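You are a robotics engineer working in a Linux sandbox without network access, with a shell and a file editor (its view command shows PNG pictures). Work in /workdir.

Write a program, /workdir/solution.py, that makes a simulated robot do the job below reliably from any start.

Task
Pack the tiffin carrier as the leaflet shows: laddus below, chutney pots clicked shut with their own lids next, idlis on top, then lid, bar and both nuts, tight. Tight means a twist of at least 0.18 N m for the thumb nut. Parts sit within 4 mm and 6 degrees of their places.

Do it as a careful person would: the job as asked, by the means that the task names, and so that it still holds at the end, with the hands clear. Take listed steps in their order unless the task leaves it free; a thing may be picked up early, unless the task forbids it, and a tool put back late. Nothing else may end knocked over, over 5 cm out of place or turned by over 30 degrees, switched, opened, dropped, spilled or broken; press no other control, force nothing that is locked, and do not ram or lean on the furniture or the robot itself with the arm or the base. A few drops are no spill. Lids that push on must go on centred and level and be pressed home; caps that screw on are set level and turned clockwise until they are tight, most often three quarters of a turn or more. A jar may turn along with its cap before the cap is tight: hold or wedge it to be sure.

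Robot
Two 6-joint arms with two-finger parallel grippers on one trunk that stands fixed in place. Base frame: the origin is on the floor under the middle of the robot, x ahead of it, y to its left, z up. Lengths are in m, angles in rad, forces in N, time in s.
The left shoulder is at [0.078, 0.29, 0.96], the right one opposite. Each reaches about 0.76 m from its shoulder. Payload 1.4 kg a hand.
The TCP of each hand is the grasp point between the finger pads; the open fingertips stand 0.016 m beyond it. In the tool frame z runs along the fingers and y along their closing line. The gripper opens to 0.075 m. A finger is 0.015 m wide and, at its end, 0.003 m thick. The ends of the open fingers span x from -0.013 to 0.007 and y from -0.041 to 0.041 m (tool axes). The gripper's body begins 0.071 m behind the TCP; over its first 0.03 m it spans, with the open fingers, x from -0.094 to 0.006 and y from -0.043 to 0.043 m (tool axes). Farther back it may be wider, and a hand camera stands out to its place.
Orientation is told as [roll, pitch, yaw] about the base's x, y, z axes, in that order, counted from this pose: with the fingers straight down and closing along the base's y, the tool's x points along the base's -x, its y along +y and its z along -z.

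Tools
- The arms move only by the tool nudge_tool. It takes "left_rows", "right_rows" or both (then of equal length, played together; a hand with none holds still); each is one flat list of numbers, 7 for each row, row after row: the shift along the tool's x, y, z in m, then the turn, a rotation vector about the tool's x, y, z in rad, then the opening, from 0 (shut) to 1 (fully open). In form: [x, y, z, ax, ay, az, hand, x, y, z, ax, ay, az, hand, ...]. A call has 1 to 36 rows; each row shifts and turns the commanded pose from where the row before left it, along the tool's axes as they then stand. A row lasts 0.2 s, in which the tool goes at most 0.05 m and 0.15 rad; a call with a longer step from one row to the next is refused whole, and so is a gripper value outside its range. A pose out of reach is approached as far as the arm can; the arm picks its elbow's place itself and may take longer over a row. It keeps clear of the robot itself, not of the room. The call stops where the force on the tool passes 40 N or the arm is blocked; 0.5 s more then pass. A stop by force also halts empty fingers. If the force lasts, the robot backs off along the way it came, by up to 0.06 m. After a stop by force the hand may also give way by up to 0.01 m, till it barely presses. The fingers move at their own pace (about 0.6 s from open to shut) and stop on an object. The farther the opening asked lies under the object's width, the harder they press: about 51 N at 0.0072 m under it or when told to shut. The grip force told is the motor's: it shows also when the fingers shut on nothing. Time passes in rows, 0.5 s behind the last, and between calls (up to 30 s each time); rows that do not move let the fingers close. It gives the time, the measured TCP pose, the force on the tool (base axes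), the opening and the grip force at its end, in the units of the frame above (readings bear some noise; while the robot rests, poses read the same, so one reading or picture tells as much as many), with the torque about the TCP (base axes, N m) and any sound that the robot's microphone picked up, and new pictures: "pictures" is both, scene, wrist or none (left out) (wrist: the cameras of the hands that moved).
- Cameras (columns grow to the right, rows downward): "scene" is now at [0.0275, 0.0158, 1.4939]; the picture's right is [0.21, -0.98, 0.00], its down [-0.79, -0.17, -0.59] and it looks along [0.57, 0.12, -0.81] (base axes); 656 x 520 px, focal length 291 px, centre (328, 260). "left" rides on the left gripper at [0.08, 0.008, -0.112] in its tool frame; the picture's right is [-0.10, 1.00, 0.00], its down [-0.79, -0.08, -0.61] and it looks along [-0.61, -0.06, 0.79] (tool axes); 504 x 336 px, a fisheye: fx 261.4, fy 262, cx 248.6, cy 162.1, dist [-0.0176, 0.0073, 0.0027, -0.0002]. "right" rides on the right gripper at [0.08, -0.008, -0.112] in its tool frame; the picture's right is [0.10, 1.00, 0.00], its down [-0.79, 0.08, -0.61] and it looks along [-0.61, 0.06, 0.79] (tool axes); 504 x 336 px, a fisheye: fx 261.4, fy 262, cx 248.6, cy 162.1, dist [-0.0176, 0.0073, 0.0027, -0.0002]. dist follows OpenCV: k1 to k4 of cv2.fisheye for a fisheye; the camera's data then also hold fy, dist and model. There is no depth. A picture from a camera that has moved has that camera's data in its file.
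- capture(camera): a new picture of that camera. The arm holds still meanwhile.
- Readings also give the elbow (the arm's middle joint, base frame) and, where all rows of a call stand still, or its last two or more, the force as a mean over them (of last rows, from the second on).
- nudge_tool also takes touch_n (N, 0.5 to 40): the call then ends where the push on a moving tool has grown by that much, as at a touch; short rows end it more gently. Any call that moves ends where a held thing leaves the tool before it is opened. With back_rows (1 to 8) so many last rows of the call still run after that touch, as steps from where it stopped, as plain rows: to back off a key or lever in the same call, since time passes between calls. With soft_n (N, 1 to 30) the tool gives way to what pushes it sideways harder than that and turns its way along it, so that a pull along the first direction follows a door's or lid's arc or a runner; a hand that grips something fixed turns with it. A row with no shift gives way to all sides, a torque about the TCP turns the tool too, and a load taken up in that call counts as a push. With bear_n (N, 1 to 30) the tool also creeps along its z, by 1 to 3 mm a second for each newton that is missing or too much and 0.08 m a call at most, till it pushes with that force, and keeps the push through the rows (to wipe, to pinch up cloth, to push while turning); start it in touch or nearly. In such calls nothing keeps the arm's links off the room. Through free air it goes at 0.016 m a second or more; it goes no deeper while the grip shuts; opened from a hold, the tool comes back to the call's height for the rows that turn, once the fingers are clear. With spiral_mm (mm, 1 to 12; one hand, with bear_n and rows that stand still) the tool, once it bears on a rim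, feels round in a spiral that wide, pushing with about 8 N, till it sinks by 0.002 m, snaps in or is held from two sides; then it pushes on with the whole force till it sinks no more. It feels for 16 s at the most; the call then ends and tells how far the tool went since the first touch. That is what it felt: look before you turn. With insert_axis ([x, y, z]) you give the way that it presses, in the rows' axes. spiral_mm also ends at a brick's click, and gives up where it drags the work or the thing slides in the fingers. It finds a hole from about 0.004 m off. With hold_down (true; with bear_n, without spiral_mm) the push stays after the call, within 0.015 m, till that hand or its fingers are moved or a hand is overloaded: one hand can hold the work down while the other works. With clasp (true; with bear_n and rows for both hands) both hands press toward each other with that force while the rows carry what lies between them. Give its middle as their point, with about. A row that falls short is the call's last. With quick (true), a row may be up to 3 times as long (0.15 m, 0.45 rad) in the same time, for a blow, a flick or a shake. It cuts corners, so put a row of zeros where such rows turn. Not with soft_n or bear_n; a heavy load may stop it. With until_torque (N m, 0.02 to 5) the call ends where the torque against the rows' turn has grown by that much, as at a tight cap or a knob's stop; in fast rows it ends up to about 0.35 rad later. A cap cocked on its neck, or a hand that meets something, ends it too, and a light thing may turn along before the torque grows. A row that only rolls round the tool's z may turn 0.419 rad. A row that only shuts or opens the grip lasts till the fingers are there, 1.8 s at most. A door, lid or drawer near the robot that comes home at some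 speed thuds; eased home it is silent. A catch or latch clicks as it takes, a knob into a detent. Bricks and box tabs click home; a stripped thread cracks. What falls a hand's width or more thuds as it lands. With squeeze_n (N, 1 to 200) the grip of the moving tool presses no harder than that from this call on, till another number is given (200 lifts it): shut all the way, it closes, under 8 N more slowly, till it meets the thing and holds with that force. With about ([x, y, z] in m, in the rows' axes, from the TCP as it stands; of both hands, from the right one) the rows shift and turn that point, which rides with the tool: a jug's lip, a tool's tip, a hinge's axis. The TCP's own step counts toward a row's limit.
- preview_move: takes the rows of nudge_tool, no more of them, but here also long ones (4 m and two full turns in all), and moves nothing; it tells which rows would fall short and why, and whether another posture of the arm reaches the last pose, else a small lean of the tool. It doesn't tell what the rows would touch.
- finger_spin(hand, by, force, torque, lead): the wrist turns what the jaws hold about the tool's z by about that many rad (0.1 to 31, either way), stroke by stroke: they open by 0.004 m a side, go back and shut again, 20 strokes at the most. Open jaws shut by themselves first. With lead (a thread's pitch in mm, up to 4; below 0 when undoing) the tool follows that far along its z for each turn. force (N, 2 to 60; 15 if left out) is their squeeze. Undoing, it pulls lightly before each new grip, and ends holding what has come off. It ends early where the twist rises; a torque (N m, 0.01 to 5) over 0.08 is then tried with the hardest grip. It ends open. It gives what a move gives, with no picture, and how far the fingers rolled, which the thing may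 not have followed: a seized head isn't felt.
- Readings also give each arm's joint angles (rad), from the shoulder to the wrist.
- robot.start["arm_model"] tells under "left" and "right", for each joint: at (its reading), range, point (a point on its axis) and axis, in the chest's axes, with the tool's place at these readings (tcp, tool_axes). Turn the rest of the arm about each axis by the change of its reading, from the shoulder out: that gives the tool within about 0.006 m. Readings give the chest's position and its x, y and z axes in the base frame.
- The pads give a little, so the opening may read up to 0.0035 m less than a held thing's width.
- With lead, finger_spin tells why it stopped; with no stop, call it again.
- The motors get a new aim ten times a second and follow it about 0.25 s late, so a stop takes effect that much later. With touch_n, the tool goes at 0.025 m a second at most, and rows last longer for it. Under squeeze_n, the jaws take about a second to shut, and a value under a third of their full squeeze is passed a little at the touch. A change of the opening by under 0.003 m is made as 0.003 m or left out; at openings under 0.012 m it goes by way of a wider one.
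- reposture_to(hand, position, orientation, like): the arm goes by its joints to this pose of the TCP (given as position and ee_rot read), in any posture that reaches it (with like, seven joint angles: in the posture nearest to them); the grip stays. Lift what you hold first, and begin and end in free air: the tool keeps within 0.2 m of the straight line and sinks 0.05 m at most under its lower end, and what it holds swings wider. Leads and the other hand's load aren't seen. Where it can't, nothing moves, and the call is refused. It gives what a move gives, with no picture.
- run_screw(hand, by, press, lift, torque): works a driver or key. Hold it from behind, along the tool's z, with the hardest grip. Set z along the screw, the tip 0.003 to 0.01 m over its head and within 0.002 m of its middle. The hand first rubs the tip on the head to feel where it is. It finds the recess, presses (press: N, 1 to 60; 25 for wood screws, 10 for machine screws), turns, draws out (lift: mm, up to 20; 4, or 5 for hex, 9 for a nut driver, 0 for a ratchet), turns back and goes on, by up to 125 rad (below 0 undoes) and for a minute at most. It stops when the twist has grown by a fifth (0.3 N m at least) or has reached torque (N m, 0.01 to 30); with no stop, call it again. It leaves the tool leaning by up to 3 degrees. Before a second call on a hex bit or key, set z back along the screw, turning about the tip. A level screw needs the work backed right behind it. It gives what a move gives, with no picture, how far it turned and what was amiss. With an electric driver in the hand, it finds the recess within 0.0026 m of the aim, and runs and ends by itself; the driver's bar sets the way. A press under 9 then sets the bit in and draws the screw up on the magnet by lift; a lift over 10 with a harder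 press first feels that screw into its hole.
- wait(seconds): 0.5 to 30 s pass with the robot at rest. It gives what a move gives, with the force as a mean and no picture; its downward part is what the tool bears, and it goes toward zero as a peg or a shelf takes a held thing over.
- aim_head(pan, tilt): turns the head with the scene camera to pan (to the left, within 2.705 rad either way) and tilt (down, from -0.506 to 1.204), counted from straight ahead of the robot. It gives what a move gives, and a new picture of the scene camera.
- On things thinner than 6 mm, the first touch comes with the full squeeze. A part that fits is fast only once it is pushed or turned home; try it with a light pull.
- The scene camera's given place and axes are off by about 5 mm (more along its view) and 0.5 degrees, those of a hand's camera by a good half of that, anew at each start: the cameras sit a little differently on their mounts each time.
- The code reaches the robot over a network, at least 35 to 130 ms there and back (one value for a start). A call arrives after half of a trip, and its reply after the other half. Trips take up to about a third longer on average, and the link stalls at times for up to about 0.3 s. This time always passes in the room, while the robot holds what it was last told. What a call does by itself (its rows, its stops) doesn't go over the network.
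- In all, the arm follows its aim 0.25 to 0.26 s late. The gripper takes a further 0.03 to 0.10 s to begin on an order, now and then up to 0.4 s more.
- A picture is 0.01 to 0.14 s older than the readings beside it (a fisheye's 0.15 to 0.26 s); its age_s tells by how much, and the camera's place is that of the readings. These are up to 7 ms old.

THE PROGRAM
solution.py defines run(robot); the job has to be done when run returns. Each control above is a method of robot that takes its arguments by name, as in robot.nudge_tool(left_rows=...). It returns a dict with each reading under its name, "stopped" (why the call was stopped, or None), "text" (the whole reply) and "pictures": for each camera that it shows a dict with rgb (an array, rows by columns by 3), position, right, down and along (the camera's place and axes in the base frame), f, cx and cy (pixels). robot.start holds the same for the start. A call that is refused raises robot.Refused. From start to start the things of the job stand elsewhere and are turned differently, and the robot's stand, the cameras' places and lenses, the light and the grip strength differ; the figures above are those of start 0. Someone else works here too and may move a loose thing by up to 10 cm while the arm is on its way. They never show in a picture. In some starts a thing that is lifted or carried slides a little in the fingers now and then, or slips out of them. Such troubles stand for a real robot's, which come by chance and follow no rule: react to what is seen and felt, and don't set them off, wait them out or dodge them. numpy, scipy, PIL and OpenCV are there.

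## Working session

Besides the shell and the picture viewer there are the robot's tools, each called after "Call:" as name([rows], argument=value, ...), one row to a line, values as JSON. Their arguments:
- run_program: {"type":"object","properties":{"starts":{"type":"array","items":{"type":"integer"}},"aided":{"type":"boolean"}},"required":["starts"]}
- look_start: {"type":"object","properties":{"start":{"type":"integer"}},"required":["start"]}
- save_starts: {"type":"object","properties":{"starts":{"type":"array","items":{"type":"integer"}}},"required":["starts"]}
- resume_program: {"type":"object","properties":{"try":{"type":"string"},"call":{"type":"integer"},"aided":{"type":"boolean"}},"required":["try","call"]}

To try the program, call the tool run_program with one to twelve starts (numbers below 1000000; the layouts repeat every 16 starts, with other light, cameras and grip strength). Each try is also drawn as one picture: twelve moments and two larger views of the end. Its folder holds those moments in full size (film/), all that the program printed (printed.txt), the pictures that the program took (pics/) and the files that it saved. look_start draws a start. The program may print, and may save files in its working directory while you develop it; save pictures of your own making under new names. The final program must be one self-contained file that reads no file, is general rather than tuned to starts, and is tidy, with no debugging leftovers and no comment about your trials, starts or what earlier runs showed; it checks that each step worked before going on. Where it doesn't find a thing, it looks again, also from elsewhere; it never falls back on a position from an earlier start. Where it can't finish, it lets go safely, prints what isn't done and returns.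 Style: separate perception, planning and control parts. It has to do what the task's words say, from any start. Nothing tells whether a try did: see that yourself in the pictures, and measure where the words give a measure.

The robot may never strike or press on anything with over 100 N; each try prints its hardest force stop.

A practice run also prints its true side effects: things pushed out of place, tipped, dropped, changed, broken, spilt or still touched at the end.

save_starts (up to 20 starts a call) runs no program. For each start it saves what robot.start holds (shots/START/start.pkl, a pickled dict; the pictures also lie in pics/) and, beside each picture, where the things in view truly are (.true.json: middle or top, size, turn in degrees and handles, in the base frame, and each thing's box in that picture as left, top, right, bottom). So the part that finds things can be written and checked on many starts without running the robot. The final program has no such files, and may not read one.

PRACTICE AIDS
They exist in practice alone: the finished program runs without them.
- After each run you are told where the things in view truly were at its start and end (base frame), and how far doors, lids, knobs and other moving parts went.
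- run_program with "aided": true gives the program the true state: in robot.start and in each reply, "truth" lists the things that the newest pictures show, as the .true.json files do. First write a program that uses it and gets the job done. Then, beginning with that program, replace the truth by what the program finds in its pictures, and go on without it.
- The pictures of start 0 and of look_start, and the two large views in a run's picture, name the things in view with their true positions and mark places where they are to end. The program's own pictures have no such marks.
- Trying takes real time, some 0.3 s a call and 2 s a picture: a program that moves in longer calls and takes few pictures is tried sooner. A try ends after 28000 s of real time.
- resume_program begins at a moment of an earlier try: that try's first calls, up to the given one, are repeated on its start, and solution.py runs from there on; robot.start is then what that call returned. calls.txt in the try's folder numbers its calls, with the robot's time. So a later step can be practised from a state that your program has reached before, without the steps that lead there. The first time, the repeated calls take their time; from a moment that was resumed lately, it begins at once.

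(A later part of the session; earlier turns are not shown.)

```bash
cd /workdir && cat src/e_world.py
```

```text
# =====================================================================================
# Perception 2: the world. One Kalman filter holds the errors of both arms, of the scene
# camera and of every thing's pose, so each picture calibrates the robot as well.
# =====================================================================================

HANDS = ("left", "right")
CELL = 0.002
GOOD_SHARE = 0.5


def other_hand(hand):
    return HANDS[1 - HANDS.index(hand)]


def on_level(shift, yaw):
    """Spread of a pose that may change only by sliding on a level top."""
    return np.array([shift, shift, 0.0, 0.0, 0.0, yaw])


def all_round(shift, angle):
    return np.array([shift] * 3 + [angle] * 3)


def first_spread(part):
    spread = on_level(0.004, 0.08 if part.period else 0.0)
    spread[2] = LADDU_CUP if isinstance(part, Laddu) else 0.0
    return spread


def placed_cans(cans, T):
    cans = np.array(cans, float).reshape(-1, 6)
    feet = apply(T, cans[:, [0, 1, 4]])
    return np.c_[feet[:, :2], cans[:, 2:4], feet[:, 2], feet[:, 2] + cans[:, 5] - cans[:, 4]]


class Thing:
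    def __init__(self, part, T, slot):
        self.part = part
        self.pose = T           # in the holder's tool frame while it is held, else in the base frame
        self.slot = slot
        self.holder = None
        self.packed = False     # moves along with the frame
        self.covered = False    # no longer worth looking for
        self.lost = False
        self.sight = "unseen"   # in the last picture: "seen", "missed" or "unseen"
        self.share = 0.0
        self.credit = 0         # times seen, less times missed

    def __repr__(self):
        return self.part.name


class World:
    def __init__(self, start):
        self.arms = {hand: ArmModel(start, hand) for hand in HANDS}
        self.slots = {"left": slice(0, 36), "right": slice(36, 72), "scene": slice(72, 78)}
        self.doubt = np.diag(np.r_[ArmModel.SPREAD, ArmModel.SPREAD, 0.005, 0.005, 0.008, [0.01] * 3] ** 2)
        self.scene_error = np.zeros(6)
        self.last_q = {hand: arm.q for hand, arm in self.arms.items()}
        self.gains = {camera: (np.ones(3), 0) for camera in self.slots}
        self.things = []

    # ---- state ----

    def add(self, part, T, spread):
        n = len(self.doubt)
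        self.things.append(Thing(part, T, slice(n, n + 6)))
        self.doubt = np.pad(self.doubt, (0, 6))
        self.doubt[n:, n:] = np.diag(spread ** 2)
        return self.things[-1]

    def remove(self, thing):
        self.things.remove(thing)
        self.doubt[thing.slot] = 0
        self.doubt[:, thing.slot] = 0

    def state(self):
        return (self.doubt.copy(), self.scene_error, [arm.errors.copy() for arm in self.arms.values()],
                [thing.pose for thing in self.things])

    def restore(self, state):
        """Forgets what was learnt since that state."""
        self.doubt, self.scene_error = state[0].copy(), state[1]
        for arm, errors in zip(self.arms.values(), state[2]):
            arm.errors = errors.copy()
        for thing, T in zip(self.things, state[3]):
            thing.pose = T

    def all(self, kind):
        return [thing for thing in self.things if isinstance(thing.part, kind)]

    def where(self, thing):
        return self.arms[thing.holder].tool() @ thing.pose if thing.holder else thing.pose

    def camera(self, picture):
        if picture.camera == "scene":
            return picture.stated @ small_move(self.scene_error)
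        return self.arms[picture.camera].camera()

    def cans(self, without=()):
        """Bulk of the things, in the base frame."""
        return np.vstack([placed_cans([], np.eye(4))] + [placed_cans(thing.part.cans(), self.where(thing))
                                                         for thing in self.things if not (thing in without or thing.lost)])

    def ground(self, point):
        """Height of the tray or table under a point."""
        for tray in self.all(Tray):
            x, y, _ = np.abs(apply(inverse(tray.pose), point))
            if x < TRAY_HALF_X and y < TRAY_HALF_Y:
                return TABLE_Z + TRAY_FLOOR
        return TABLE_Z

    def hand_motion(self, hand):
        J = np.zeros((6, len(self.doubt)))
        if hand:
            J[:, self.slots[hand]] = self.arms[hand].sensitivity()
        return J

    def camera_motion(self, picture):
        J = self.hand_motion(picture.camera if picture.camera in HANDS else None)
        last = self.slots[picture.camera].stop
        J[:, last - 6:last] = adjoint(self.camera(picture))
        return J

    def relative_motion(self, thing, motion):
        """How a thing moves (in its own frame) with the state, against something that has this motion."""
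        J = adjoint(inverse(self.where(thing))) @ (self.hand_motion(thing.holder) - motion)
        J[:, thing.slot] += np.eye(6)
        return J

    def correct(self, x):
        for hand, arm in self.arms.items():
            arm.errors = arm.errors + x[self.slots[hand]]
        self.scene_error = self.scene_error + x[self.slots["scene"]]
        for thing in self.things:
            thing.pose = thing.pose @ small_move(x[thing.slot])

    def loosen(self, things, spread, about_pose=None):
        """These things may have moved together by so much, in the axes of a pose (else of the first)."""
        about_pose = self.where(things[0]) if about_pose is None else about_pose
        G = np.zeros((len(self.doubt), 6))
        for thing in things:
            G[thing.slot] = adjoint(inverse(self.where(thing)) @ about_pose) * spread
        self.doubt += G @ G.T

    def group(self, thing):
        return [thing] + [other for other in self.things if thing.packed and other.packed and other is not thing]

    def hand_over(self, thing, holder):
        """Lets a thing ride with a hand, or with the table if the holder is None."""
        T, J = self.where(thing), self.relative_motion(thing, self.hand_motion(holder))
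        self.doubt[thing.slot] = J @ self.doubt
        self.doubt[:, thing.slot] = self.doubt @ J.T
        thing.holder = holder
        thing.pose = inverse(self.arms[holder].tool()) @ T if holder else T

    def put(self, thing, T, spread, on=None):
        """Sets a thing's pose (base frame) afresh; if it rests on another, it shares that one's doubt."""
        thing.pose, thing.holder, thing.lost = T, None, False
        J = np.zeros((6, len(self.doubt)))
        if on:
            J[:, on.slot] = adjoint(inverse(T) @ on.pose)
        self.doubt[thing.slot] = J @ self.doubt
        self.doubt[:, thing.slot] = self.doubt @ J.T
        self.doubt[thing.slot, thing.slot] += np.diag(spread ** 2)

    def set_down(self, thing):
        """A thing has come to stand level on the table or a tray, about under where it left the hand."""
        T = self.where(thing)
        self.put(thing, flat_pose(*T[:2, 3], self.ground(T[:3, 3]), yaw_of(T)), first_spread(thing.part))

    def let_drift(self):
        """What the arm models do not explain changes as the arms move."""
        for hand, arm in self.arms.items():
            keep = 0.98 * np.exp(-np.linalg.norm((arm.q - self.last_q[hand]) * [3, 3, 3, 2, 2, 1]))
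            index = np.arange(len(self.doubt))[self.slots[hand]][ArmModel.DRIFT]
            arm.errors[ArmModel.DRIFT] *= keep
            self.doubt[index] *= keep
            self.doubt[:, index] *= keep
            self.doubt[index, index] += (1 - keep ** 2) * ArmModel.DRIFT_SPREAD ** 2
            self.last_q[hand] = arm.q

    # ---- pictures ----

    def develop(self, camera, shot):
        """Makes a picture of a shot: colours balanced, the robot masked out."""
        (old, weight), (new, count) = self.gains[camera], colour_gains(shot)
        if count:
            self.gains[camera] = (old * weight + new * count) / (weight + count), weight + count
        picture = Picture(camera, shot, self.gains[camera][0])
        self.let_drift()
        to_camera = inverse(self.camera(picture))
        for hand, arm in self.arms.items():
            if hand == camera:
                picture.cover(carried(to_camera @ arm.tool(), hand_spheres(arm.opening)[:-len(CAMERA_BOOM)]), 4)
            else:
                picture.cover(carried(to_camera, arm.spheres()), 5)
        return picture

    def shown(self, picture, part, T, without):
        """Which points of a part's outline are in plain view at this pose."""
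        camera = self.camera(picture)
        eye = apply(inverse(T), camera[:3, 3])
        points = joined(part.outline(eye))[0]
        seen = apply(inverse(camera) @ T, points)
        shown = (seen[:, 2] > 0.02) & (np.linalg.norm(seen, axis=1) < (1.5 if picture.camera == "scene" else 0.55))
        if (shown & picture.is_free(picture.pixel(seen))).sum() < 8:
            return np.zeros(len(points), bool)
        if part.period:
            shown &= ~hidden(points, eye, np.array(part.cans()), -0.0007)
        return shown & ~hidden(apply(T, points) + 0.0015 * EZ, camera[:3, 3], self.cans(without), 0.001)

    def observe(self, picture, tries=1):
        """Fits every known thing in the picture, the surest first, and learns from each."""
        for thing in sorted(self.things, key=lambda t: (t.holder != picture.camera, -t.part.radius)):
            thing.sight = "unseen"
            if not (thing.covered or thing.lost):
                self.track(picture, thing, tries)

    def track(self, picture, thing, tries=1):
        shown = self.shown(picture, thing.part, self.where(thing), [thing])
        if not shown.any():
            return
        J = self.relative_motion(thing, self.camera_motion(picture))
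        doubt = J @ self.doubt @ J.T + np.diag(on_level(0.001, 0.015 if thing.part.period else 0.0) ** 2)
        guess = inverse(self.camera(picture)) @ self.where(thing)
        if isinstance(thing.part, Tray) and np.trace(doubt[:3, :3]) > 0.005 ** 2:
            guess, doubt = rough_tray_pose(picture, guess, doubt)
        best, dice = None, np.random.default_rng(0)
        for attempt in range(tries):
            off = dice.multivariate_normal(np.zeros(6), doubt, check_valid="ignore") * (attempt > 0)
            sighting = Sighting(picture, thing.part, guess @ small_move(off), doubt, shown)
            if best is None or sighting.support > best.support:
                best = sighting
            if best.share > 0.8:
                break
        thing.share, thing.sight = best.share, "unseen"
        if best.expected < max(12, 0.2 * len(shown)):
            return
        if best.share >= GOOD_SHARE:
            thing.sight = "seen"
            thing.credit += 1
            self.fuse(picture, thing, best)
        elif best.share < 0.35:
            thing.sight = "missed"
            thing.credit -= 1

    def regain(self, picture, thing, spread, about_pose=None):
        """Looks for a thing in a wider range round where it should be."""
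        before, sight, share = self.state(), thing.sight, thing.share
        self.loosen(self.group(thing), spread, about_pose)
        self.track(picture, thing, 10)
        if thing.sight != "seen" or thing.share < share + 0.05:
            self.restore(before)
            thing.sight, thing.share = sight, share

    def fuse(self, picture, thing, sighting):
        def linearised():
            miss = move_of(inverse(self.where(thing)) @ self.camera(picture) @ sighting.pose)
            H = sighting.rows @ self.relative_motion(thing, self.camera_motion(picture))
            return sighting.rows @ miss + sighting.rest, H, H @ self.doubt @ H.T + np.eye(len(H))

        miss, H, S = linearised()
        if miss @ np.linalg.solve(S, miss) > 30:
            if thing.holder:
                self.loosen([thing], all_round(0.002, 0.04))
            elif thing.packed:
                self.loosen(self.group(thing), on_level(0.002, 0.02))
                self.loosen([thing], all_round(0.0005, 0.005) * (not isinstance(thing.part, Frame)))
            elif not isinstance(thing.part, Tray):
                self.loosen([thing], on_level(0.003, 0.03 if thing.part.period else 0.0))
            miss, H, S = linearised()
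        noise = max(1.0, miss @ np.linalg.solve(S, miss) / 12)
        x = np.zeros(len(self.doubt))
        for _ in range(2):
            miss, H, S = linearised()
            gain = np.linalg.solve(S + (noise ** 2 - 1) * np.eye(len(H)), H @ self.doubt).T
            step = gain @ (miss + H @ x) - x
            self.correct(step)
            x += step
        self.doubt -= gain @ H @ self.doubt
        self.doubt = (self.doubt + self.doubt.T) / 2

    # ---- finding things afresh ----

    def top_view(self, picture, colour, centre, half):
        """Cells on a level through the centre: their places, which have the colour, which are in view."""
        ticks = np.arange(-half, half, CELL)
        places = (grid(ticks, ticks, [0.0]) + centre).reshape(len(ticks), len(ticks), 3)
        seen = apply(inverse(self.camera(picture)), places)
        at = picture.pixel(seen)
        free = picture.is_free(at) & (seen[..., 2] > 0.02)
        return places, np.float32(free & picture.has_colour(at, colour)), np.float32(free)

    def find_trays(self, picture):
        """Poses of the trays that show in the picture."""
        places, purple, _ = self.top_view(picture, "purple", np.array([0.55, 0.0, TABLE_Z + TRAY_RIM]), 0.85)
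        purple = cv2.morphologyEx(np.uint8(purple), cv2.MORPH_OPEN, np.ones((3, 3), np.uint8))
        labels, count = ndimage.label(ndimage.binary_closing(purple, iterations=3))
        poses = []
        for label in range(1, count + 1):
            points = np.float32(places[labels == label][:, :2])
            if len(points) * CELL ** 2 > 0.025:
                (x, y), size, angle = cv2.minAreaRect(points)
                if 0.27 < min(size) and max(size) < 0.38:
                    poses.append(flat_pose(x, y, TABLE_Z, wrap(np.radians(angle), np.pi / 2)))
        return poses

    def patches(self, picture, part, centre, half):
        """Places and turns at which a patch of the part's colour has about its shape, the best first."""
        places, coloured, free = self.top_view(picture, part.colour, centre + EZ * part.face, half + 0.09)
        cans = np.array(part.cans(), float)
        size = int((np.abs(cans[:, 0]) + cans[:, 3]).max() / CELL) + 6
        cells = grid(*[np.arange(-size, size + 1) * CELL] * 2, [0.0])
        yaws = np.arange(0, part.period, np.pi / 18) if part.period else [0.0]
        scores = []
        for yaw in yaws:
            local = cells @ turn(EZ * yaw)
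            outside = (np.linalg.norm(local[:, None, :2] - cans[:, :2], axis=2) - cans[:, 3]).min(1)
            score = 0.0
            for sign, kernel in ((1, (outside < 0) & (outside > -0.025)), (-1, (outside > 0.003) & (outside < 0.011))):
                kernel = np.float32(kernel.reshape(2 * size + 1, -1)) / kernel.sum()
                score += sign * cv2.filter2D(coloured, -1, kernel) / np.maximum(cv2.filter2D(free, -1, kernel), 0.6)
            scores.append(score)
        best = np.max(scores, 0)
        near = np.abs(places - centre)[..., :2].max(-1) < half
        peaks = np.argwhere(near & (best > 0.22) & (best >= ndimage.maximum_filter(best, 11)))
        peaks = sorted(map(tuple, peaks), key=lambda cell: -best[cell])[:10]
        return [(places[cell], yaws[np.argmax([score[cell] for score in scores])]) for cell in peaks]

    def is_vacant(self, part, T):
        return not any(self.overlaps(part, T, other.part, other.pose) for other in self.things
                       if not (other.lost or other.holder))

    def find(self, picture, part, centre, half, level=None):
        """Poses at which a part that is not yet known shows near a place, the clearest first."""
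        level_at = self.ground if level is None else lambda point: level
        found = []
        for place, yaw in self.patches(picture, part, np.r_[centre[:2], level_at(centre)], half):
            T = flat_pose(*place[:2], level_at(place), yaw)
            if not self.is_vacant(part, T):
                continue
            camera, shown = self.camera(picture), self.shown(picture, part, T, [])
            if shown.sum() < 0.4 * len(shown):
                continue
            doubt = np.diag(np.array([0.004, 0.004, 0.001, 0.004, 0.004, 0.1 if part.period else 0.0]) ** 2)
            sighting = Sighting(picture, part, inverse(camera) @ T, doubt, shown)
            if sighting.share > 0.6 and sighting.expected > 0.4 * len(shown):
                T = camera @ sighting.pose
                found.append((sighting.support, flat_pose(*T[:2, 3], level_at(place), yaw_of(T))))
        return [T for _, T in sorted(found, key=lambda pair: -pair[0])]

    def refind(self, picture, thing, half=0.13, centre=None):
        """Looks for a thing that may have been moved; what is packed with it moves along."""
        group, old = self.group(thing), thing.pose
        for member in group:
            member.lost = True
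        found = self.find(picture, thing.part, old[:3, 3] if centre is None else centre, half,
                          old[2, 3] if thing.packed else None)
        for member in group:
            member.lost = False
        if found:
            new = min(found[0] @ thing.part.turns(), key=lambda T: gap(T, old)[1])
            if thing.packed:
                for member in group:
                    member.pose = new @ inverse(old) @ member.pose
                self.loosen(group, first_spread(thing.part))
            else:
                self.put(thing, new, first_spread(thing.part))
            self.track(picture, thing)
        return bool(found)

    @staticmethod
    def overlaps(part, T, other, other_T):
        if isinstance(other, Tray) or not -other.height + 0.005 < other_T[2, 3] - T[2, 3] < part.height - 0.005:
            return False
        return any(np.linalg.norm((apply(other_T, [x, y, 0]) - T[:3, 3])[:2]) < 0.8 * (r + part.radius)
                   for x, y, _, r, _, _ in other.cans() if not (other.height > part.height + 0.01 and r > 0.05
                                                                and T[2, 3] > other_T[2, 3] + 0.001))

    def seat_evidence(self, picture, tin):
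        """Positive where a tin shows the two seats of the pots, negative where it shows dividers."""
        T = inverse(self.camera(picture)) @ self.where(tin)
        eye = inverse(T)[:3, 3]
        seats = [ring(np.array([s * SEAT_X, 0, SEAT_H]), SEAT_R, "steel", 40) for s in (1, -1)]
        walls = [line(-0.05 * a + EZ * DIVIDER_H, 0.05 * a + EZ * DIVIDER_H, b, "steel", 40) for a, b in ((EX, EY), (EY, EX))]
        means = []
        for points, _, out, _ in (joined(seats), joined(walls)):
            strength, free = picture.line_strength(apply(T, points), out @ T[:3, :3].T)
            free &= ~hidden(points, eye, np.array(tin.part.cans()), 0.001)
            if free.sum() < 20:
                return 0.0
            means.append(np.median(strength[free]))
        return float(means[0] - means[1])
```

```bash
cd /workdir && cat src/c_parts.py; cat dev/trial.py dev/harness.py
```

```text
# =====================================================================================
# The parts. Each has its origin in the middle of its underside and its x along the
# line of the rods. An outline is a list of edges: points, directions along the edge,
# outward directions, and the shade in which the part stands out from what lies behind.
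# Its bulk is a list of upright cans: x, y, inner radius, outer radius, bottom, top.
# =====================================================================================

TABLE_Z = 0.74
TRAY_HALF_X, TRAY_HALF_Y, TRAY_RIM, TRAY_FLOOR = 0.160, 0.155, 0.0146, 0.004
ROD_X, ROD_R, ROD_TOP, THREAD_START = 0.0685, 0.0029, 0.181, 0.161
PLATE_R, PLATE_H, LUG_X, LUG_Y = 0.0603, 0.0088, 0.079, 0.012
TIN_R, TIN_H, TIN_WALL, TIN_FLOOR, TIN_FOOT, DIVIDER_H = 0.0586, 0.0477, 0.002, 0.006, 0.003, 0.017
EAR_R, HOLE_R, EAR_H, TIN_EAR_Z, LID_EAR_Z = 0.0088, 0.0035, 0.003, 0.044, 0.0063
LID_R, LID_EDGE, KNOB_R, KNOB_TOP = 0.0587, 0.0041, 0.0169, 0.0185
LADDU_R, LADDU_CUP = 0.0168, 0.002
IDLI_R, IDLI_H = 0.0192, 0.023
POT_R, POT_FOOT, POT_H, SEAT_X, SEAT_R, SEAT_H = 0.0214, 0.0209, 0.0267, 0.027, 0.024, 0.009
CAP_R, CAP_H = 0.0247, 0.0096
BAR_X, BAR_Y, BAR_TOP, BAR_HOLE_R = 0.0788, 0.0104, 0.0145, 0.0036
HANDLE_X, HANDLE_R, HANDLE_Z, STAY_X = 0.021, 0.007, 0.048, 0.024
NUT_R, NUT_H, BORE_R, COLLAR_R = 0.01275, 0.0169, 0.0033, 0.011
NUT_SLIDE, NUT_TRAVEL, PITCH = 0.008, 0.006, 0.001     # a nut slides onto its rod, then is screwed down
TIN_STEP, FOOD_RING = 0.045, 0.0323
TILTS = np.arange(0.0, 0.95, 0.1)       # how far the fingers may lean away from the arm


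def ring(centre, radius, shade, count, arc=(0.0, 2 * np.pi), out=1):
    a = arc[0] + (arc[1] - arc[0]) * (np.arange(count) + 0.5) / count
    return centre + radius * heading(a), heading(a + np.pi / 2), out * heading(a), shade


def line(a, b, out, shade, count):
    a, b = np.asarray(a, float), np.asarray(b, float)
    t = (np.arange(count)[:, None] + 0.5) / count
    return a + t * (b - a), np.tile(unit(b - a), (count, 1)), np.tile(unit(out), (count, 1)), shade


def cylinder_sides(eye, a, b, radius, shade, count):
    """The two straight edges of a cylinder's silhouette."""
    axis = unit(b - a)
    toward = eye - a - axis * ((eye - a) @ axis)
    cosine = min(radius / np.linalg.norm(toward), 1.0)
    outs = [cosine * unit(toward) + s * np.sqrt(1 - cosine ** 2) * np.cross(axis, unit(toward)) for s in (1, -1)]
    return [line(a + radius * out, b + radius * out, out, shade, count) for out in outs]


def rounded(eye, radius, height, shade, count, arc=np.pi):
    """Silhouette of a ball, or of a disc with a round edge, up to an angle either side of its top."""
    centre = EZ * height / 2
    view = unit(eye - centre)
    side = unit(np.cross(EZ + 0.001 * EX, view))
    a = arc * (2 * np.arange(count)[:, None] + 1 - count) / count
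    out = np.cos(a) * np.cross(view, side) + np.sin(a) * side
    for _ in range(3):
        points = centre + (radius - height / 2) * unit(out * [1, 1, 0]) + height / 2 * out
        rays = unit(eye - points)
        out = unit(out - rays * (out * rays).sum(1, keepdims=True))
    return points, np.cross(rays, out), out, shade


def ear_edges(z):
    edges = []
    for a in (0.0, np.pi):
        centre = ROD_X * heading(a) + EZ * z
        edges += [ring(centre, EAR_R, "shiny", 18, (a - 2.2, a + 2.2)), ring(centre, HOLE_R, "shiny", 10, out=-1)]
    return edges


def rim_edges(radius, z):
    return [ring(EZ * z, radius, "steel", 36, (a + 0.2, a + np.pi - 0.2)) for a in (0.0, np.pi)]


def pinches(c, inset, lowest=0.002):
    """Hand poses (rows of coordinates) with the pads on a point, this far from the fingers' ends."""
    T = hand_pose(c) @ pose(p=[0.4 * inset - 0.0005, 0, inset - FINGERTIP[0, 2]])
    T[:, 2, 3] += np.maximum(lowest - carried(T, np.c_[FINGERTIP, [0, 0]])[..., 2].min(1), 0)
    return T


def upright_pinches(z, inset, lowest=0.002, rolls=(0.0,)):
    return pinches(grid([0], [0], [z], rolls, -TILTS, [0]), inset, lowest)


class Part:
    name = ""
    period = None       # turn after which the part looks the same; None if it is round
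    radius = 0.0
    height = 0.0
    face = 0.0          # height at which it shows as a patch of its colour
    colour = "grey"
    weight = 0.0
    width = 0.0         # between the fingers
    squeeze = FULL_SQUEEZE
    spare = 0.014       # by how much the fingers stand wider on their way to it
    release = 0.0045    # and when they leave it

    def __repr__(self):
        return self.name

    def turns(self):
        """The turns after which it looks the same."""
        return np.array([flat_pose(0, 0, 0, a) for a in np.arange(0, 2 * np.pi - 0.01, self.period or np.pi / 12)])

    def holds(self):
        """Poses of a hand that holds it, but for those turns."""
        raise NotImplementedError

    def fittings(self):
        """Further cans that a hand must keep off."""
        return []

    def outline(self, eye):
        raise NotImplementedError

    def cans(self):
        return [(0, 0, 0, self.radius, 0, self.height)]


class Tray(Part):
    name, period, radius, height, colour = "tray", np.pi, TRAY_HALF_X, TRAY_RIM, "purple"

    def outline(self, eye):
        x, y, z, c = TRAY_HALF_X, TRAY_HALF_Y, TRAY_RIM, 0.025
        return ([line((s * x, c - y, z), (s * x, y - c, z), s * EX, "purple", 24) for s in (1, -1)]
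                + [line((c - x, s * y, z), (x - c, s * y, z), s * EY, "purple", 24) for s in (1, -1)])

    def cans(self):
        return []


class Frame(Part):
    name, period, radius, height, face = "frame", np.pi, PLATE_R, PLATE_H, PLATE_H
    width, spare, release, weight = 2 * ROD_R, 0.024, 0.016, 4.6

    def fittings(self):
        return [(s * ROD_X, 0, 0, ROD_R + 0.004, 0, ROD_TOP + 0.002) for s in (1, -1)]

    def holds(self):
        return pinches(grid([ROD_X], [0], [0.145], [0], -TILTS[1::2], np.arange(24) * np.pi / 12), 0.010)

    def outline(self, eye):
        edges = [ring(EZ * PLATE_H, PLATE_R, "steel", 30, (a + 0.3, a + np.pi - 0.3)) for a in (0.0, np.pi)]
        for s in (1, -1):
            near, end, foot = (np.array([s * x, 0, PLATE_H]) for x in (PLATE_R + 0.003, LUG_X, ROD_X))
            edges.append(line(end - 0.009 * EY, end + 0.009 * EY, s * EX, "steel", 5))
            edges += [line(near + t * LUG_Y * EY, end + t * LUG_Y * EY, t * EY, "steel", 5) for t in (1, -1)]
            thread, tip = (foot + EZ * (z - PLATE_H) for z in (THREAD_START, ROD_TOP))
            edges += cylinder_sides(eye, thread + 0.002 * EZ, tip - 0.002 * EZ, ROD_R, "steel", 8)
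            edges.append(ring(tip, 0.7 * ROD_R, "steel", 3, bearing(foot - eye) + np.array([-0.6, 0.6])))
        return edges

    def cans(self):
        return ([(0, 0, 0, PLATE_R, 0, PLATE_H)]
                + [(s * ROD_X, 0, 0, r, 0, z) for s in (1, -1) for r, z in ((LUG_Y, PLATE_H), (ROD_R, ROD_TOP))])


class Tin(Part):
    name, period, radius, height, face = "tin", np.pi, TIN_R, TIN_H, TIN_H
    width, release, weight, hole = 0.004, 0.008, 0.8, TIN_EAR_Z - EAR_H

    def holds(self):
        a, side, tilt = grid(np.radians(np.arange(60, 121, 10)), [1, -1], TILTS).T
        wall = (TIN_R - TIN_WALL) * heading(a) + EZ * (TIN_H - 0.014)
        return pinches(np.c_[wall, 0 * a, -tilt, a + side * np.pi / 2], 0.006)

    def outline(self, eye):
        return rim_edges(TIN_R, TIN_H) + ear_edges(TIN_EAR_Z)

    def cans(self):
        return ([(0, 0, TIN_R - TIN_WALL, TIN_R, 0, TIN_H), (0, 0, 0, TIN_R, 0, TIN_FLOOR)]
                + [(s * ROD_X, 0, HOLE_R, EAR_R, TIN_EAR_Z - EAR_H, TIN_EAR_Z) for s in (1, -1)])


class DividedTin(Tin):
    name = "divided tin"

    def fittings(self):
        return [(*xy, 0, 0.0015, 0, DIVIDER_H) for t in np.linspace(-0.054, 0.054, 28) for xy in ((t, 0), (0, t))]


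class PotTin(Tin):
    name = "pot tin"


class Lid(Part):
    name, period, radius, height, face = "lid", np.pi, LID_R, KNOB_TOP, LID_EDGE
    width, release, weight, hole = 2 * KNOB_R, 0.010, 0.5, LID_EAR_Z - EAR_H

    def holds(self):
        return pinches(grid([0], [0], [0.013], [0], -TILTS, np.arange(12) * np.pi / 12), 0.003, 0.0085)

    def outline(self, eye):
        return rim_edges(LID_R, LID_EDGE) + ear_edges(LID_EAR_Z)

    def cans(self):
        return ([(0, 0, 0, LID_R, 0, LID_EDGE), (0, 0, 0, KNOB_R, 0, KNOB_TOP)]
                + [(s * ROD_X, 0, HOLE_R, EAR_R, LID_EAR_Z - EAR_H, LID_EAR_Z) for s in (1, -1)])


class Laddu(Part):
    name, radius, height, face, colour = "laddu", LADDU_R, 2 * LADDU_R, LADDU_R, "orange"
    width, squeeze = 2 * LADDU_R, SOFT_SQUEEZE

    def holds(self):
        return upright_pinches(LADDU_R, 0.003, rolls=(-0.1, 0.0, 0.1))

    def outline(self, eye):
        return [rounded(eye, LADDU_R, 2 * LADDU_R, "orange", 32)]

    def cans(self):
        return [(0, 0, 0, LADDU_R * r, 0, LADDU_R * (1 + h)) for r, h in ((1, 0.4), (0.85, 0.75), (0.55, 1))]


class Idli(Part):
    name, radius, height, face, colour = "idli", IDLI_R, IDLI_H, IDLI_H / 2, "white"
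    width, squeeze = 2 * IDLI_R, SOFT_SQUEEZE

    def holds(self):
        return upright_pinches(IDLI_H / 2, 0.003, rolls=(-0.14, 0.0, 0.14))

    def outline(self, eye):
        return [rounded(eye, IDLI_R, IDLI_H, "pale", 30, 2.3)]

    def cans(self):
        return [(0, 0, 0, IDLI_R, 0, 0.7 * IDLI_H), (0, 0, 0, 0.75 * IDLI_R, 0, IDLI_H)]


class Pot(Part):
    radius, height, face = POT_R, POT_H, POT_H / 2
    width, squeeze, spare = 2 * POT_R, LIGHT_SQUEEZE, 0.012

    def __init__(self, colour):
        self.name, self.colour = colour + " pot", colour

    def holds(self):
        return upright_pinches(POT_H - 0.008, 0.005)

    def outline(self, eye):
        a = bearing(eye)
        return [ring(EZ * POT_H, POT_R, self.colour, 22, (a + 1.7, a + 2 * np.pi - 1.7)),
                ring(EZ * 0.0, POT_FOOT, self.colour, 18, (a - 1.35, a + 1.35))]


class Cap(Part):
    radius, height, face = CAP_R, CAP_H, CAP_H / 2
    width, squeeze, spare = 2 * CAP_R, LIGHT_SQUEEZE, 0.011

    def __init__(self, colour):
        self.name, self.colour = colour + " pot lid", colour

    def holds(self):
        return upright_pinches(0.005, 0.003, 0.0015)

    def outline(self, eye):
        return [ring(EZ * CAP_H, CAP_R, self.colour, 40)]


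class Bar(Part):
    name, period, radius, height, face = "bar", np.pi, BAR_Y, BAR_TOP, BAR_TOP
    width, release, weight, hole = 0.052, 0.010, 0.5, 0.0

    def holds(self):
        return pinches(grid([0], [0], [HANDLE_Z - 0.004], [0], -TILTS, [np.pi / 2]), 0.008)

    def outline(self, eye):
        x, y, z = BAR_X, BAR_Y, BAR_TOP
        edges = [line((-x, s * y, z), (x, s * y, z), s * EY, "steel", 24) for s in (1, -1)]
        edges += [line((s * x, -y, z), (s * x, y, z), s * EX, "steel", 8) for s in (1, -1)]
        edges += [ring(np.array([s * ROD_X, 0, z]), BAR_HOLE_R, "dark", 10) for s in (1, -1)]
        ends = [np.array([s * 0.8 * HANDLE_X, 0, HANDLE_Z]) for s in (1, -1)]
        return edges + cylinder_sides(eye, *ends, HANDLE_R, "dark", 8)

    def cans(self):
        return ([(x, 0, 0, BAR_Y, 0, BAR_TOP) for x in np.linspace(-ROD_X, ROD_X, 9)]
                + [(x, 0, 0, HANDLE_R, HANDLE_Z - HANDLE_R, HANDLE_Z + HANDLE_R) for x in np.linspace(-0.018, 0.018, 5)])


class Nut(Part):
    name, radius, height, face, colour = "nut", NUT_R, NUT_H, NUT_H / 2, "black"
    width, release, hole = 2 * NUT_R, 0.012, 0.0

    def holds(self):
        return upright_pinches(0.010, 0.003, 0.0055)

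    @staticmethod
    def turning_holds():
        """At these leans the wrist stays about over the nut while the hand turns round it."""
        return pinches(grid([0], [0], [0.010], [0], [-0.25, -0.35, -0.15, -0.5], [0]), 0.003, 0.005)

    def outline(self, eye):
        a = bearing(eye)
        return [ring(EZ * NUT_H, NUT_R, "steel", 22, (a + 1.3, a + 2 * np.pi - 1.3)),
                ring(EZ * NUT_H, BORE_R, "dark", 10), ring(EZ * 0.0, COLLAR_R, "dark", 8, (a - 0.6, a + 0.6))]


from harness import *
import harness
def show(job):
    for t in job.world.things: say('  ', t, mm(job.world.where(t)[:3, 3]), '%.1f' % np.degrees(yaw_of(t.pose)), '%.2f' % job.seat_votes.get(t, 0))
def rel(job, thing, goal): return mm(move_of(inverse(goal.pose) @ job.world.where(thing)))
def true_stack(job):
    T = harness.R.seen; f = [x for x in T if x['name'] == 'tiffin frame']
    if not f: return ''
    F = flat_pose(*f[0]['centre'][:2], .74, np.radians(f[0]['yaw'])); out = ['frame %s %s|' % (mm(F[:2, 3]), f[0]['yaw'])]
    for x in T:
        p = apply(inverse(F), x['centre'])
        if np.hypot(*p[:2]) < .085 and x is not f[0]: out.append('%s(%.0f,%.0f,z%.0f%s%s)' % (x['name'].split()[-1], *(p[:2] * 1e3), (x['foot_top_z'][0] - .74) * 1e3, ',y%.0f' % wrap(x['yaw'] - f[0]['yaw'], 180) if x['size'][0] > .1 or 'nut' in x['name'] else '', ',t%s' % x['tilt'] if x['tilt'] else ''))
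    return ' '.join(out)
def steps(job, tag, upto=99):
    if not hasattr(job, 'nuts'):
        job.nuts = {}
        for n in job.world.all(Nut): job.world.put(n, n.pose, first_spread(n.part))
    if tag == 'surveyed': job.stack, job.busy, tag = [], None, 0; [setattr(h, 'way_out', None) for h in job.hands.values()]
    for i, (name, step, *args) in enumerate(job.steps()):
        if i > (-1 if tag is None else tag) and i <= upto:
            say('STEP', i, name); job.persist(step, *args); checkpoint(job, i); say('TRUE', true_stack(job))
    print(true_stack(job))
def s7(job, tag): steps(job, tag, 7)
def s11(job, tag): steps(job, tag, 11)

"""Dev only: logs calls, snapshots the world at each picture, checkpoints the job for resume_program."""
import pickle, time, glob, os, traceback, builtins
import allcode
from allcode import *
np.set_printoptions(precision=1, suppress=True, linewidth=220)
STD = ('clock', 'left_', 'right_', 'chest', 'head pan', 'stops so', 'left joints allow', 'right joints allow', 'taken')
class Proxy:
    def __init__(s, robot): s._r = robot; s.start = robot.start; s.Refused = robot.Refused; s.n = 0; s.clock = robot.start['clock']; s.log = open('calls.pkl', 'wb'); s.truth = {}; s.seen = []; s.job = None
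    def __reduce__(s): return (str, ('robot',))
    def __getattr__(s, name):
        def call(**kw):
            r = getattr(s._r, name)(**kw); s.n += 1; s.clock = r.get('clock', s.clock)
            if r.get('truth'): s.truth = s.seen = r['truth']
            ex = [l for l in r['text'].split('\n') if not l.startswith(STD)]
            if ex or r.get('stopped'): say('   >>', name, r.get('stopped'), ex)
            pickle.dump((s.n, name, kw, r), s.log); s.log.flush()
            return r
        return call
R = None; VERBOSE = dict(move=True, look=True)
def say(*a): print('[%d]' % R.n, *a, file=LOG, flush=True)
def tell(*a): say(*a); print('[%d]' % R.n, *a)
def mm(v): return np.round(np.asarray(v) * 1e3, 1)
def instrument():
    snaps = open('snaps.pkl', 'wb'); moves = open('moves.pkl', 'wb')
    develop, observe = World.develop, World.observe
    def develop2(w, cam, shot):
        pickle.dump((R.n, cam, None, w), snaps); snaps.flush(); return develop(w, cam, shot)
    def observe2(w, p, tries=1):
        c0 = w.camera(p); before = {t: t.pose for t in w.things}; observe(w, p, tries); d = move_of(inverse(c0) @ w.camera(p))
        def one(t):
            g = gap(before[t], t.pose)
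            return '%s%s%.0f%s' % (t.part.name[:3] + ('C' if isinstance(t.part, Cap) else ''), {'seen': ':', 'missed': '!'}[t.sight], t.share * 100, '(%.1f,%.1f)' % (g[0] * 1e3, np.degrees(g[1])) if g[0] > .0007 or t.holder else '')
        if VERBOSE['look']: say('look', p.camera[0], 'cam %.1fmm %.2fdeg' % (np.linalg.norm(d[:3]) * 1e3, np.degrees(np.linalg.norm(d[3:]))), ' '.join(one(t) for t in w.things if t.sight != 'unseen'))
    World.develop, World.observe = develop2, observe2
    fj, pulse, settle = Hand.follow_joints, Hand.pulse, Hand.settle
    def fj2(h, way, free=True):
        q0, st = h.arm.q, h.friction.state.copy(); fj(h, way, free); k = h.arm.kin; e = h.arm.q - way[-1]; T = k.tool(way[-1]); A = k.tool(h.arm.q)
        pickle.dump((R.n, 'follow', h.name, way, h.arm.q, st, h.friction.state.copy(), str(h.held)), moves); moves.flush()
        if VERBOSE['move']: say('  move', h.name[0], len(way), mm(h.at[:3, 3]).round(), 'err', mm(A[:3, 3] - T[:3, 3]), '%.1fdeg' % np.degrees(gap(A, T)[1]), 'dq', mm(e).round(), 'bend %.2f' % (h.arm.q[2] + k.zero[2] + np.pi / 2), 'F', h.reply[h.name + '_ft_force'], 'w', mm(h.width))
    def pulse2(h, step):
        q0, st = h.arm.q, h.friction.stick.copy(); pulse(h, step)
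        pickle.dump((R.n, 'pulse', h.name, q0, step, h.arm.q, st, h.friction.state.copy(), str(h.held)), moves); moves.flush()
        if VERBOSE['move']: say('     pulse', mm(step), 'got', mm(h.arm.q - q0))
    def settle2(h, goal, tol, point=np.zeros(3), tries=12):
        n = R.n; e0 = tol.error(h.at, goal, point) * tol.limits; ok = settle(h, goal, tol, point, tries)
        say('  settle', ok, R.n - n, 'pulses', mm(e0), '->', mm(tol.error(h.at, goal, point) * tol.limits)); return ok
    allcode.print = lambda *a: (say if str(a[0]).startswith('twist') else tell)(*a)
    spin = Hand.spin
    def spin2(h, angle, point, push=0.0, **kw):
        T0 = h.at
        try: spin(h, angle, point, push, **kw)
        finally: say('  spin %.2f of %.2f' % (hand_coordinates(h.at)[5] - hand_coordinates(T0)[5], angle), 'err', mm(apply(h.at, point) - apply(T0, point)), 'twist %.2f' % h.twist(point), 'w', mm(h.width), ['%.1f' % ((t.pose[2, 3] - .74) * 1e3) for t in h.world.all(Nut) if t.packed])
    Hand.spin = spin2
    press = Hand.press
    def press2(h, force, point):
        a = apply(h.at, point); r = press(h, force, point); say('  press', force, r, 'moved', mm(apply(h.at, point) - a), h.reply[h.name + '_ft_force']); return r
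    Hand.press = press2
    Hand.follow_joints, Hand.pulse, Hand.settle = fj2, pulse2, settle2
def checkpoint(job, tag):
    pickle.dump((R.n, R.clock, tag, job), open('ck_%04d.pkl' % R.n, 'wb')); say('CHECKPOINT', str(tag)[:30])
def restore(robot):
    for f in sorted(glob.glob('/workdir/runs/*/ck_*.pkl'), reverse=True):
        try: n, clock, tag, job = pickle.load(open(f, 'rb'))
        except Exception: continue
        if abs(clock - robot.start['clock']) < 0.25 and all(np.abs(a.q - np.array(robot.start[h + '_joint angles'])[JOINT_SLOTS]).max() < 0.004 for h, a in job.world.arms.items()):
            job.robot = robot
            for h in job.hands.values(): h.robot = robot; h.__dict__.setdefault('rounding', np.eye(4))
            robot.n = n; print('restored', f, tag); return job, tag
    raise SystemExit('no checkpoint')
def main(robot, name):
    global R, LOG
    LOG = open('log.txt', 'w'); pickle.dump(robot.start, open('start.pkl', 'wb'))
    R = Proxy(robot); instrument(); t = time.time()
    import trial
    try:
        job, tag = restore(R) if robot.start['clock'] > 0 else (Packer(R), None)
        getattr(trial, name)(job, tag)
    except Exception: traceback.print_exc(file=LOG); LOG.flush(); print(traceback.format_exc()[-500:])
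    print('calls', R.n, 'clock', R.clock, 'real %.0f' % (time.time() - t), 'cpu %.0f' % time.process_time())
```

```bash
cd /workdir && awk '/^\[63[0-9]\]|^\[64[0-9]\]|^\[65[0-9]\]/' runs/021_start2/log.txt | cut -c1-260; tail -25 runs/021_start2/log.txt | cut -c1-200; cat dev/nz.py dev/ov.py
```

```text
[630] look r cam 0.5mm 0.07deg tra:100 bar:65 lid:100
[631]   spin -3.09 of -3.10 err [-1.   0.7 -1.3] twist 0.21 w 24.7 ['168.1']
[633] CHECKPOINT 23
[633] TRUE frame [370. -20.] -48.0| tin(-1,1,z9,y1) tin(-1,1,z54,y0) tin(-0,1,z99,y0) lid(0,0,z144,y0) bar(-0,1,z151,y1) nut(69,0,z167,y-71) nut(-69,-1,z172,y-23)
[633] STEP 24 a nut
[636]   spin 3.19 of 3.18 err [ 1.7  3.4 -2. ] twist -0.22 w 37.7 ['172.7', '168.1']
[638]   move r 15 [326.  28. 936.] err [-1.  -0.1  0.9] 0.2deg dq [ 1. -0. -3.  6. -2. -1.] bend 0.91 F [2.5, 2.2, 0.9] w 37.7
[639] look r cam 0.3mm 0.09deg tra:100 bar:67 nut!0(1.1,0.7) lid:89
[640]   move r 8 [329.  33. 969.] err [ 3.8  5.2 -1. ] 1.7deg dq [  1.  -5.  13. -37.   0.  -2.] bend 0.75 F [3.9, 4.2, 2.1] w 37.7
[641]   move r 27 [267. -28. 921.] err [0.6 0.3 2.3] 0.5deg dq [-4. -6. -1.  0. -5. -0.] bend 1.67 F [-1.1, -0.6, -1.4] w 37.7
[642] look r cam 0.4mm 0.11deg tra:100 fra:85 bar:78(0.7,0.7) nut:95(1.0,0.7) nut:78(1.5,0.7) pot:70 lid:60(0.7,0.7)
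[643]      pulse [  0.   15.4 -15.2 -15.    0.  -15.4] got [ -0.   16.1 -16.8 -11.9  -0.  -18. ]
[644]      pulse [  0.  15. -15. -15.   0. -15.] got [  0.8  16.8 -18.8 -12.2   0.5 -10.9]
[644]   settle False 2 pulses [  51.3   53.6   13.4 -130.   -30.3 1714.4] -> [  41.    41.9   12.5 -160.6  -25.8 1685.1]
[645] the fingers missed the nut
[647] the right hand cannot reach that far
[649] the right hand cannot reach that far
[651] the right hand cannot reach that far
[653] the right hand cannot reach that far
[647] the right hand cannot reach that far
[649] the right hand cannot reach that far
[651] the right hand cannot reach that far
[653] the right hand cannot reach that far
Traceback (most recent call last):
  File "/workdir/dev/harness.py", line 77, in main
    getattr(trial, name)(job, tag)
    ~~~~~~~~~~~~~~~~~~~~^^^^^^^^^^
  File "/workdir/dev/trial.py", line 21, in steps
    say('STEP', i, name); job.persist(step, *args); checkpoint(job, i); say('TRUE', true_stack(job))
                          ~~~~~~~~~~~^^^^^^^^^^^^^
  File "/workdir/dev/allcode.py", line 2089, in persist
    return step(*arguments)
  File "/workdir/dev/allcode.py", line 2350, in run_down
    point, angle = self.reach_round(hand, nut)
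                   ~~~~~~~~~~~~~~~~^^^^^^^^^^^
  File "/workdir/dev/allcode.py", line 2329, in reach_round
    hand.go(shifted(place @ grip, EZ * HOVER))
    ~~~~~~~^^^^^^^^^^^^^^^^^^^^^^^^^^^^^^^^^^^
  File "/workdir/dev/allcode.py", line 1768, in go
    self.follow(self.planner.timed(self.name, self.planner.route(self.name, goal, opening), opening, pace))
                                              ~~~~~~~~~~~~~~~~~~^^^^^^^^^^^^^^^^^^^^^^^^^^
  File "/workdir/dev/allcode.py", line 1446, in route
    raise Setback(f"the {hand} hand cannot reach that far")
allcode.Setback: the right hand cannot reach that far
# usage: nz.py cols half size side z run:call:call  zoom at one rod at height z (mm); raw without dots if half<0
exec(open('/workdir/dev/oz.py').read().split("if __name__")[0])
ims=[]; cols,half,size,side,z=[float(a) for a in sys.argv[1:6]]
for spec in sys.argv[6:]:
    run,*ns=spec.split(':'); ns=list(map(int,ns)); S=snaps(run,ns)
    for n in ns:
        cam,shot,w=S[n]; p=w.develop(cam,shot); w.observe(p,2)
        im=zoom_at(w,p,apply(w.all(Frame)[0].pose,[side*ROD_X,0,z/1e3]),abs(half)/1e3,int(size),dots=half>0); cv2.putText(im,'%d'%n,(5,18),0,.55,(0,255,255),2); ims.append(im)
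tile(ims,int(cols))
# usage: ov.py scale cols run:call ...   overlay of the belief after the look
exec(open('/workdir/dev/lib.py').read())
ims=[]
for spec in sys.argv[3:]:
    run,*ns=spec.split(':'); ns=list(map(int,ns)); S=snaps(run,ns)
    for n in ns:
        cam,shot,w=S[n]; p=w.develop(cam,shot); w.observe(p,2); im=overlay(w,p,2)
        im=cv2.resize(im,(int(504*float(sys.argv[1])),int(336*float(sys.argv[1]))),interpolation=cv2.INTER_AREA); cv2.putText(im,'%s %d'%(run,n),(5,18),0,.55,(0,255,255),2); ims.append(im)
tile(ims,int(sys.argv[2]))
```

```bash
cd /workdir && python dev/ov.py 1.4 2 021_start2:639:642:630 && cat dev/lib.py | head -60
```

```text
import glob, pickle, sys, time
sys.path.insert(0,'/workdir/dev')
from allcode import *
import allcode
def stream(f):
    with open(f,'rb') as h:
        while True:
            try: yield pickle.load(h)
            except EOFError: return
def rundir(run): return sorted(glob.glob('/workdir/runs/%s*'%run))[0]
def snaps(run,want=None):
    C={n:r for n,_,_,r in stream(rundir(run)+'/calls.pkl') if r.get('pictures') and (want is None or n in want)}
    return {n:(cam,C[n]['pictures'][cam],w) for n,cam,_,w in stream(rundir(run)+'/snaps.pkl') if n in C}
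def ck(run,n=''): return pickle.load(open(sorted(glob.glob(rundir(run)+'/ck_%s*.pkl'%n))[-1],'rb'))[3]
np.set_printoptions(precision=2,suppress=True,linewidth=220)
def overlay(w,pic,sc=2,things=None,rot=True):
    im=cv2.resize((255*(np.clip(pic.rgb[...,::-1],0,255)/255.)**.75).astype(np.uint8),None,fx=sc,fy=sc,interpolation=cv2.INTER_CUBIC)
    e=cv2.resize(pic.free,None,fx=sc,fy=sc,interpolation=cv2.INTER_NEAREST); im[cv2.morphologyEx(e,cv2.MORPH_GRADIENT,np.ones((2,2),np.uint8))>0]=(255,200,0)
    for t in things or w.things:
        if t.lost or t.covered: continue
        T=w.where(t); sh=w.shown(pic,t.part,T,[t])
        if not sh.any(): continue
        T=inverse(w.camera(pic))@T; X,D,O,rows=(a[sh] for a in joined(t.part.outline(inverse(T)[:3,3])))
        at,ta,n=pic.project_edges(apply(T,X),D@T[:3,:3].T,O@T[:3,:3].T); off=pic.seek_edges(at,ta,n,rows,2.0)
        for a,o,f in zip(at,off,pic.is_free(at)):
            if f: cv2.circle(im,tuple(np.round(((a+.5)*sc-.5)*16).astype(int)),int(8+2*sc),(0,255,0) if abs(o)<.8 else (0,0,255),-1,cv2.LINE_AA,shift=4)
    return cv2.rotate(im,cv2.ROTATE_180) if rot and pic.camera!='scene' else im
def tile(a,cols,out='/workdir/dev/v.png'):
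    h=max(i.shape[0] for i in a); w=max(i.shape[1] for i in a); a=[np.pad(i,((0,h-i.shape[0]),(0,w-i.shape[1]),(0,0))) for i in a]
    while len(a)%cols: a.append(a[0]*0)
    cv2.imwrite(out,np.vstack([np.hstack(a[i:i+cols]) for i in range(0,len(a),cols)]))
```

View /workdir/dev/v.png

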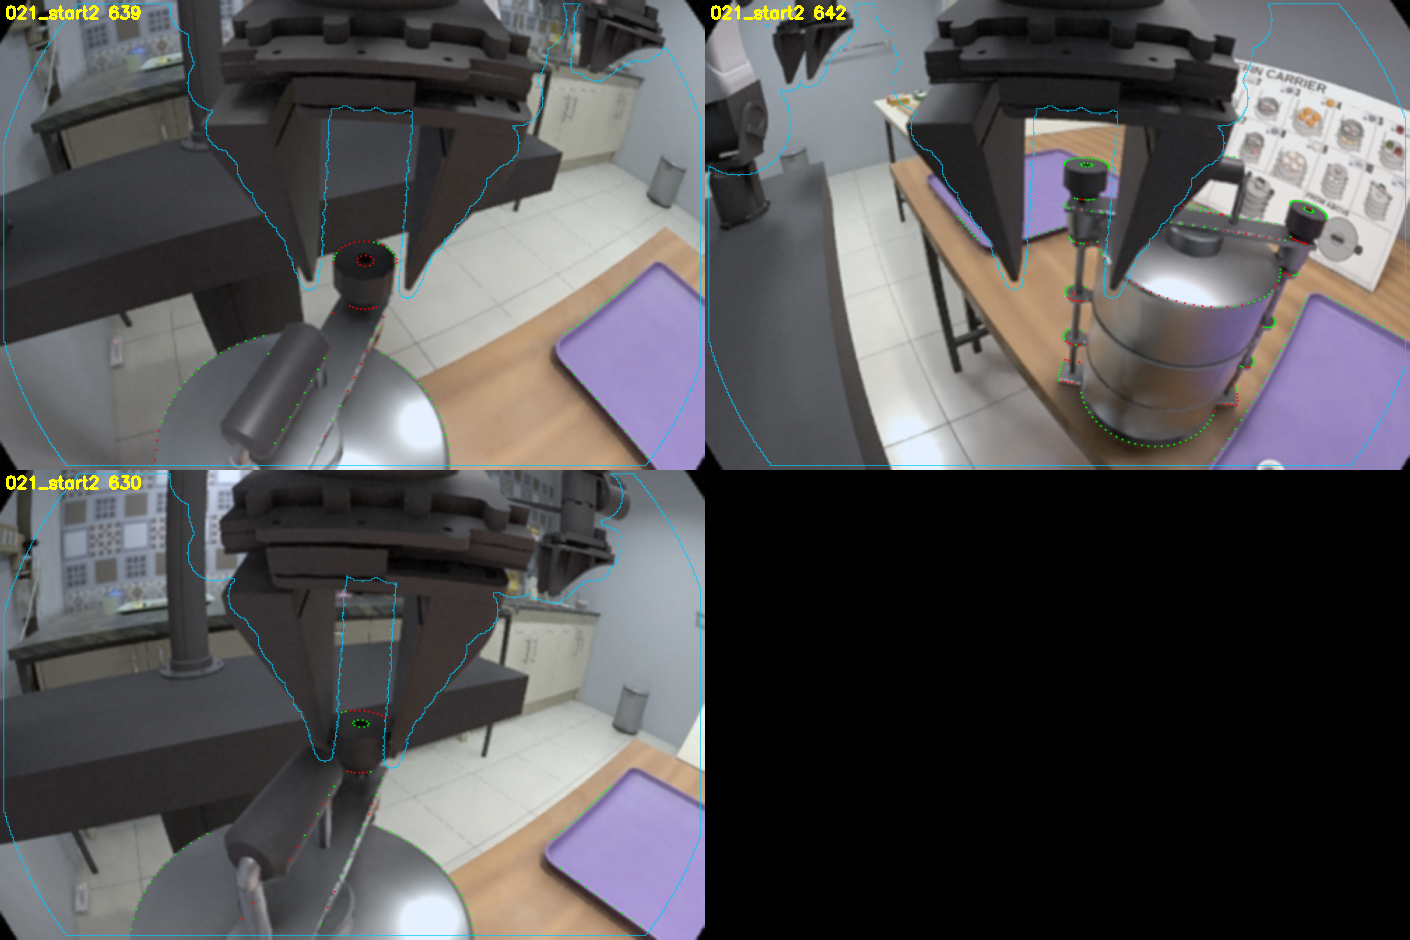

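```bash
cd /workdir && for d in runs/016_* runs/017_*; do echo "== $d"; grep -hv "look \|  move \|pulse\|settle\|CHECKPOINT\|TRUE\|STEP\|  press\|^ \|Traceback" $d/log.txt | cut -c1-170 | grep -v "heard: snap" | head -14; done
```

```text
== runs/016_start0
[318] the red pot lid has been moved
== runs/016_start1
== runs/016_start11
== runs/016_start6
[165] the right hand did not get hold of the laddu
== runs/017_start2
[298] click False
[330] click False
[431] the right hand did not get hold of the idli
== runs/017_start3
[353] click False
[386] click False
== runs/017_start4
[109] the left hand finds no clear way
[155] the laddu has been moved
[250] the green pot has been moved
[324] click False
[360] click False
[397] the right hand cannot reach that far
[397] the right hand cannot reach that far
[397] the right hand cannot reach that far
[397] the right hand cannot reach that far
[397] the right hand cannot reach that far
allcode.Setback: the right hand cannot reach that far
== runs/017_start5
[250]    >> nudge_tool stopped in row 7 (right hand): the held thing left the tool; the commanded pose is now the measured one ['stopped in row 7 (right hand): the held t
[250] the right hand was stopped: stopped in row 7 (right hand): the held thing left the tool; the commanded pose is now the measured one
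[335] click False
[367] click False
== runs/017_start7
[289] click False
[331] click False
[371] the right hand did not get hold of the idli
[448] the right hand did not get hold of the idli
[458] the right hand did not get hold of the idli
[468] the right hand did not get hold of the idli
[479] the right hand did not get hold of the idli
[491] the right hand did not get hold of the idli
allcode.Setback: the right hand did not get hold of the idli
== runs/017_start8
[134] the laddu has been moved
[303] click False
[340] click False
```

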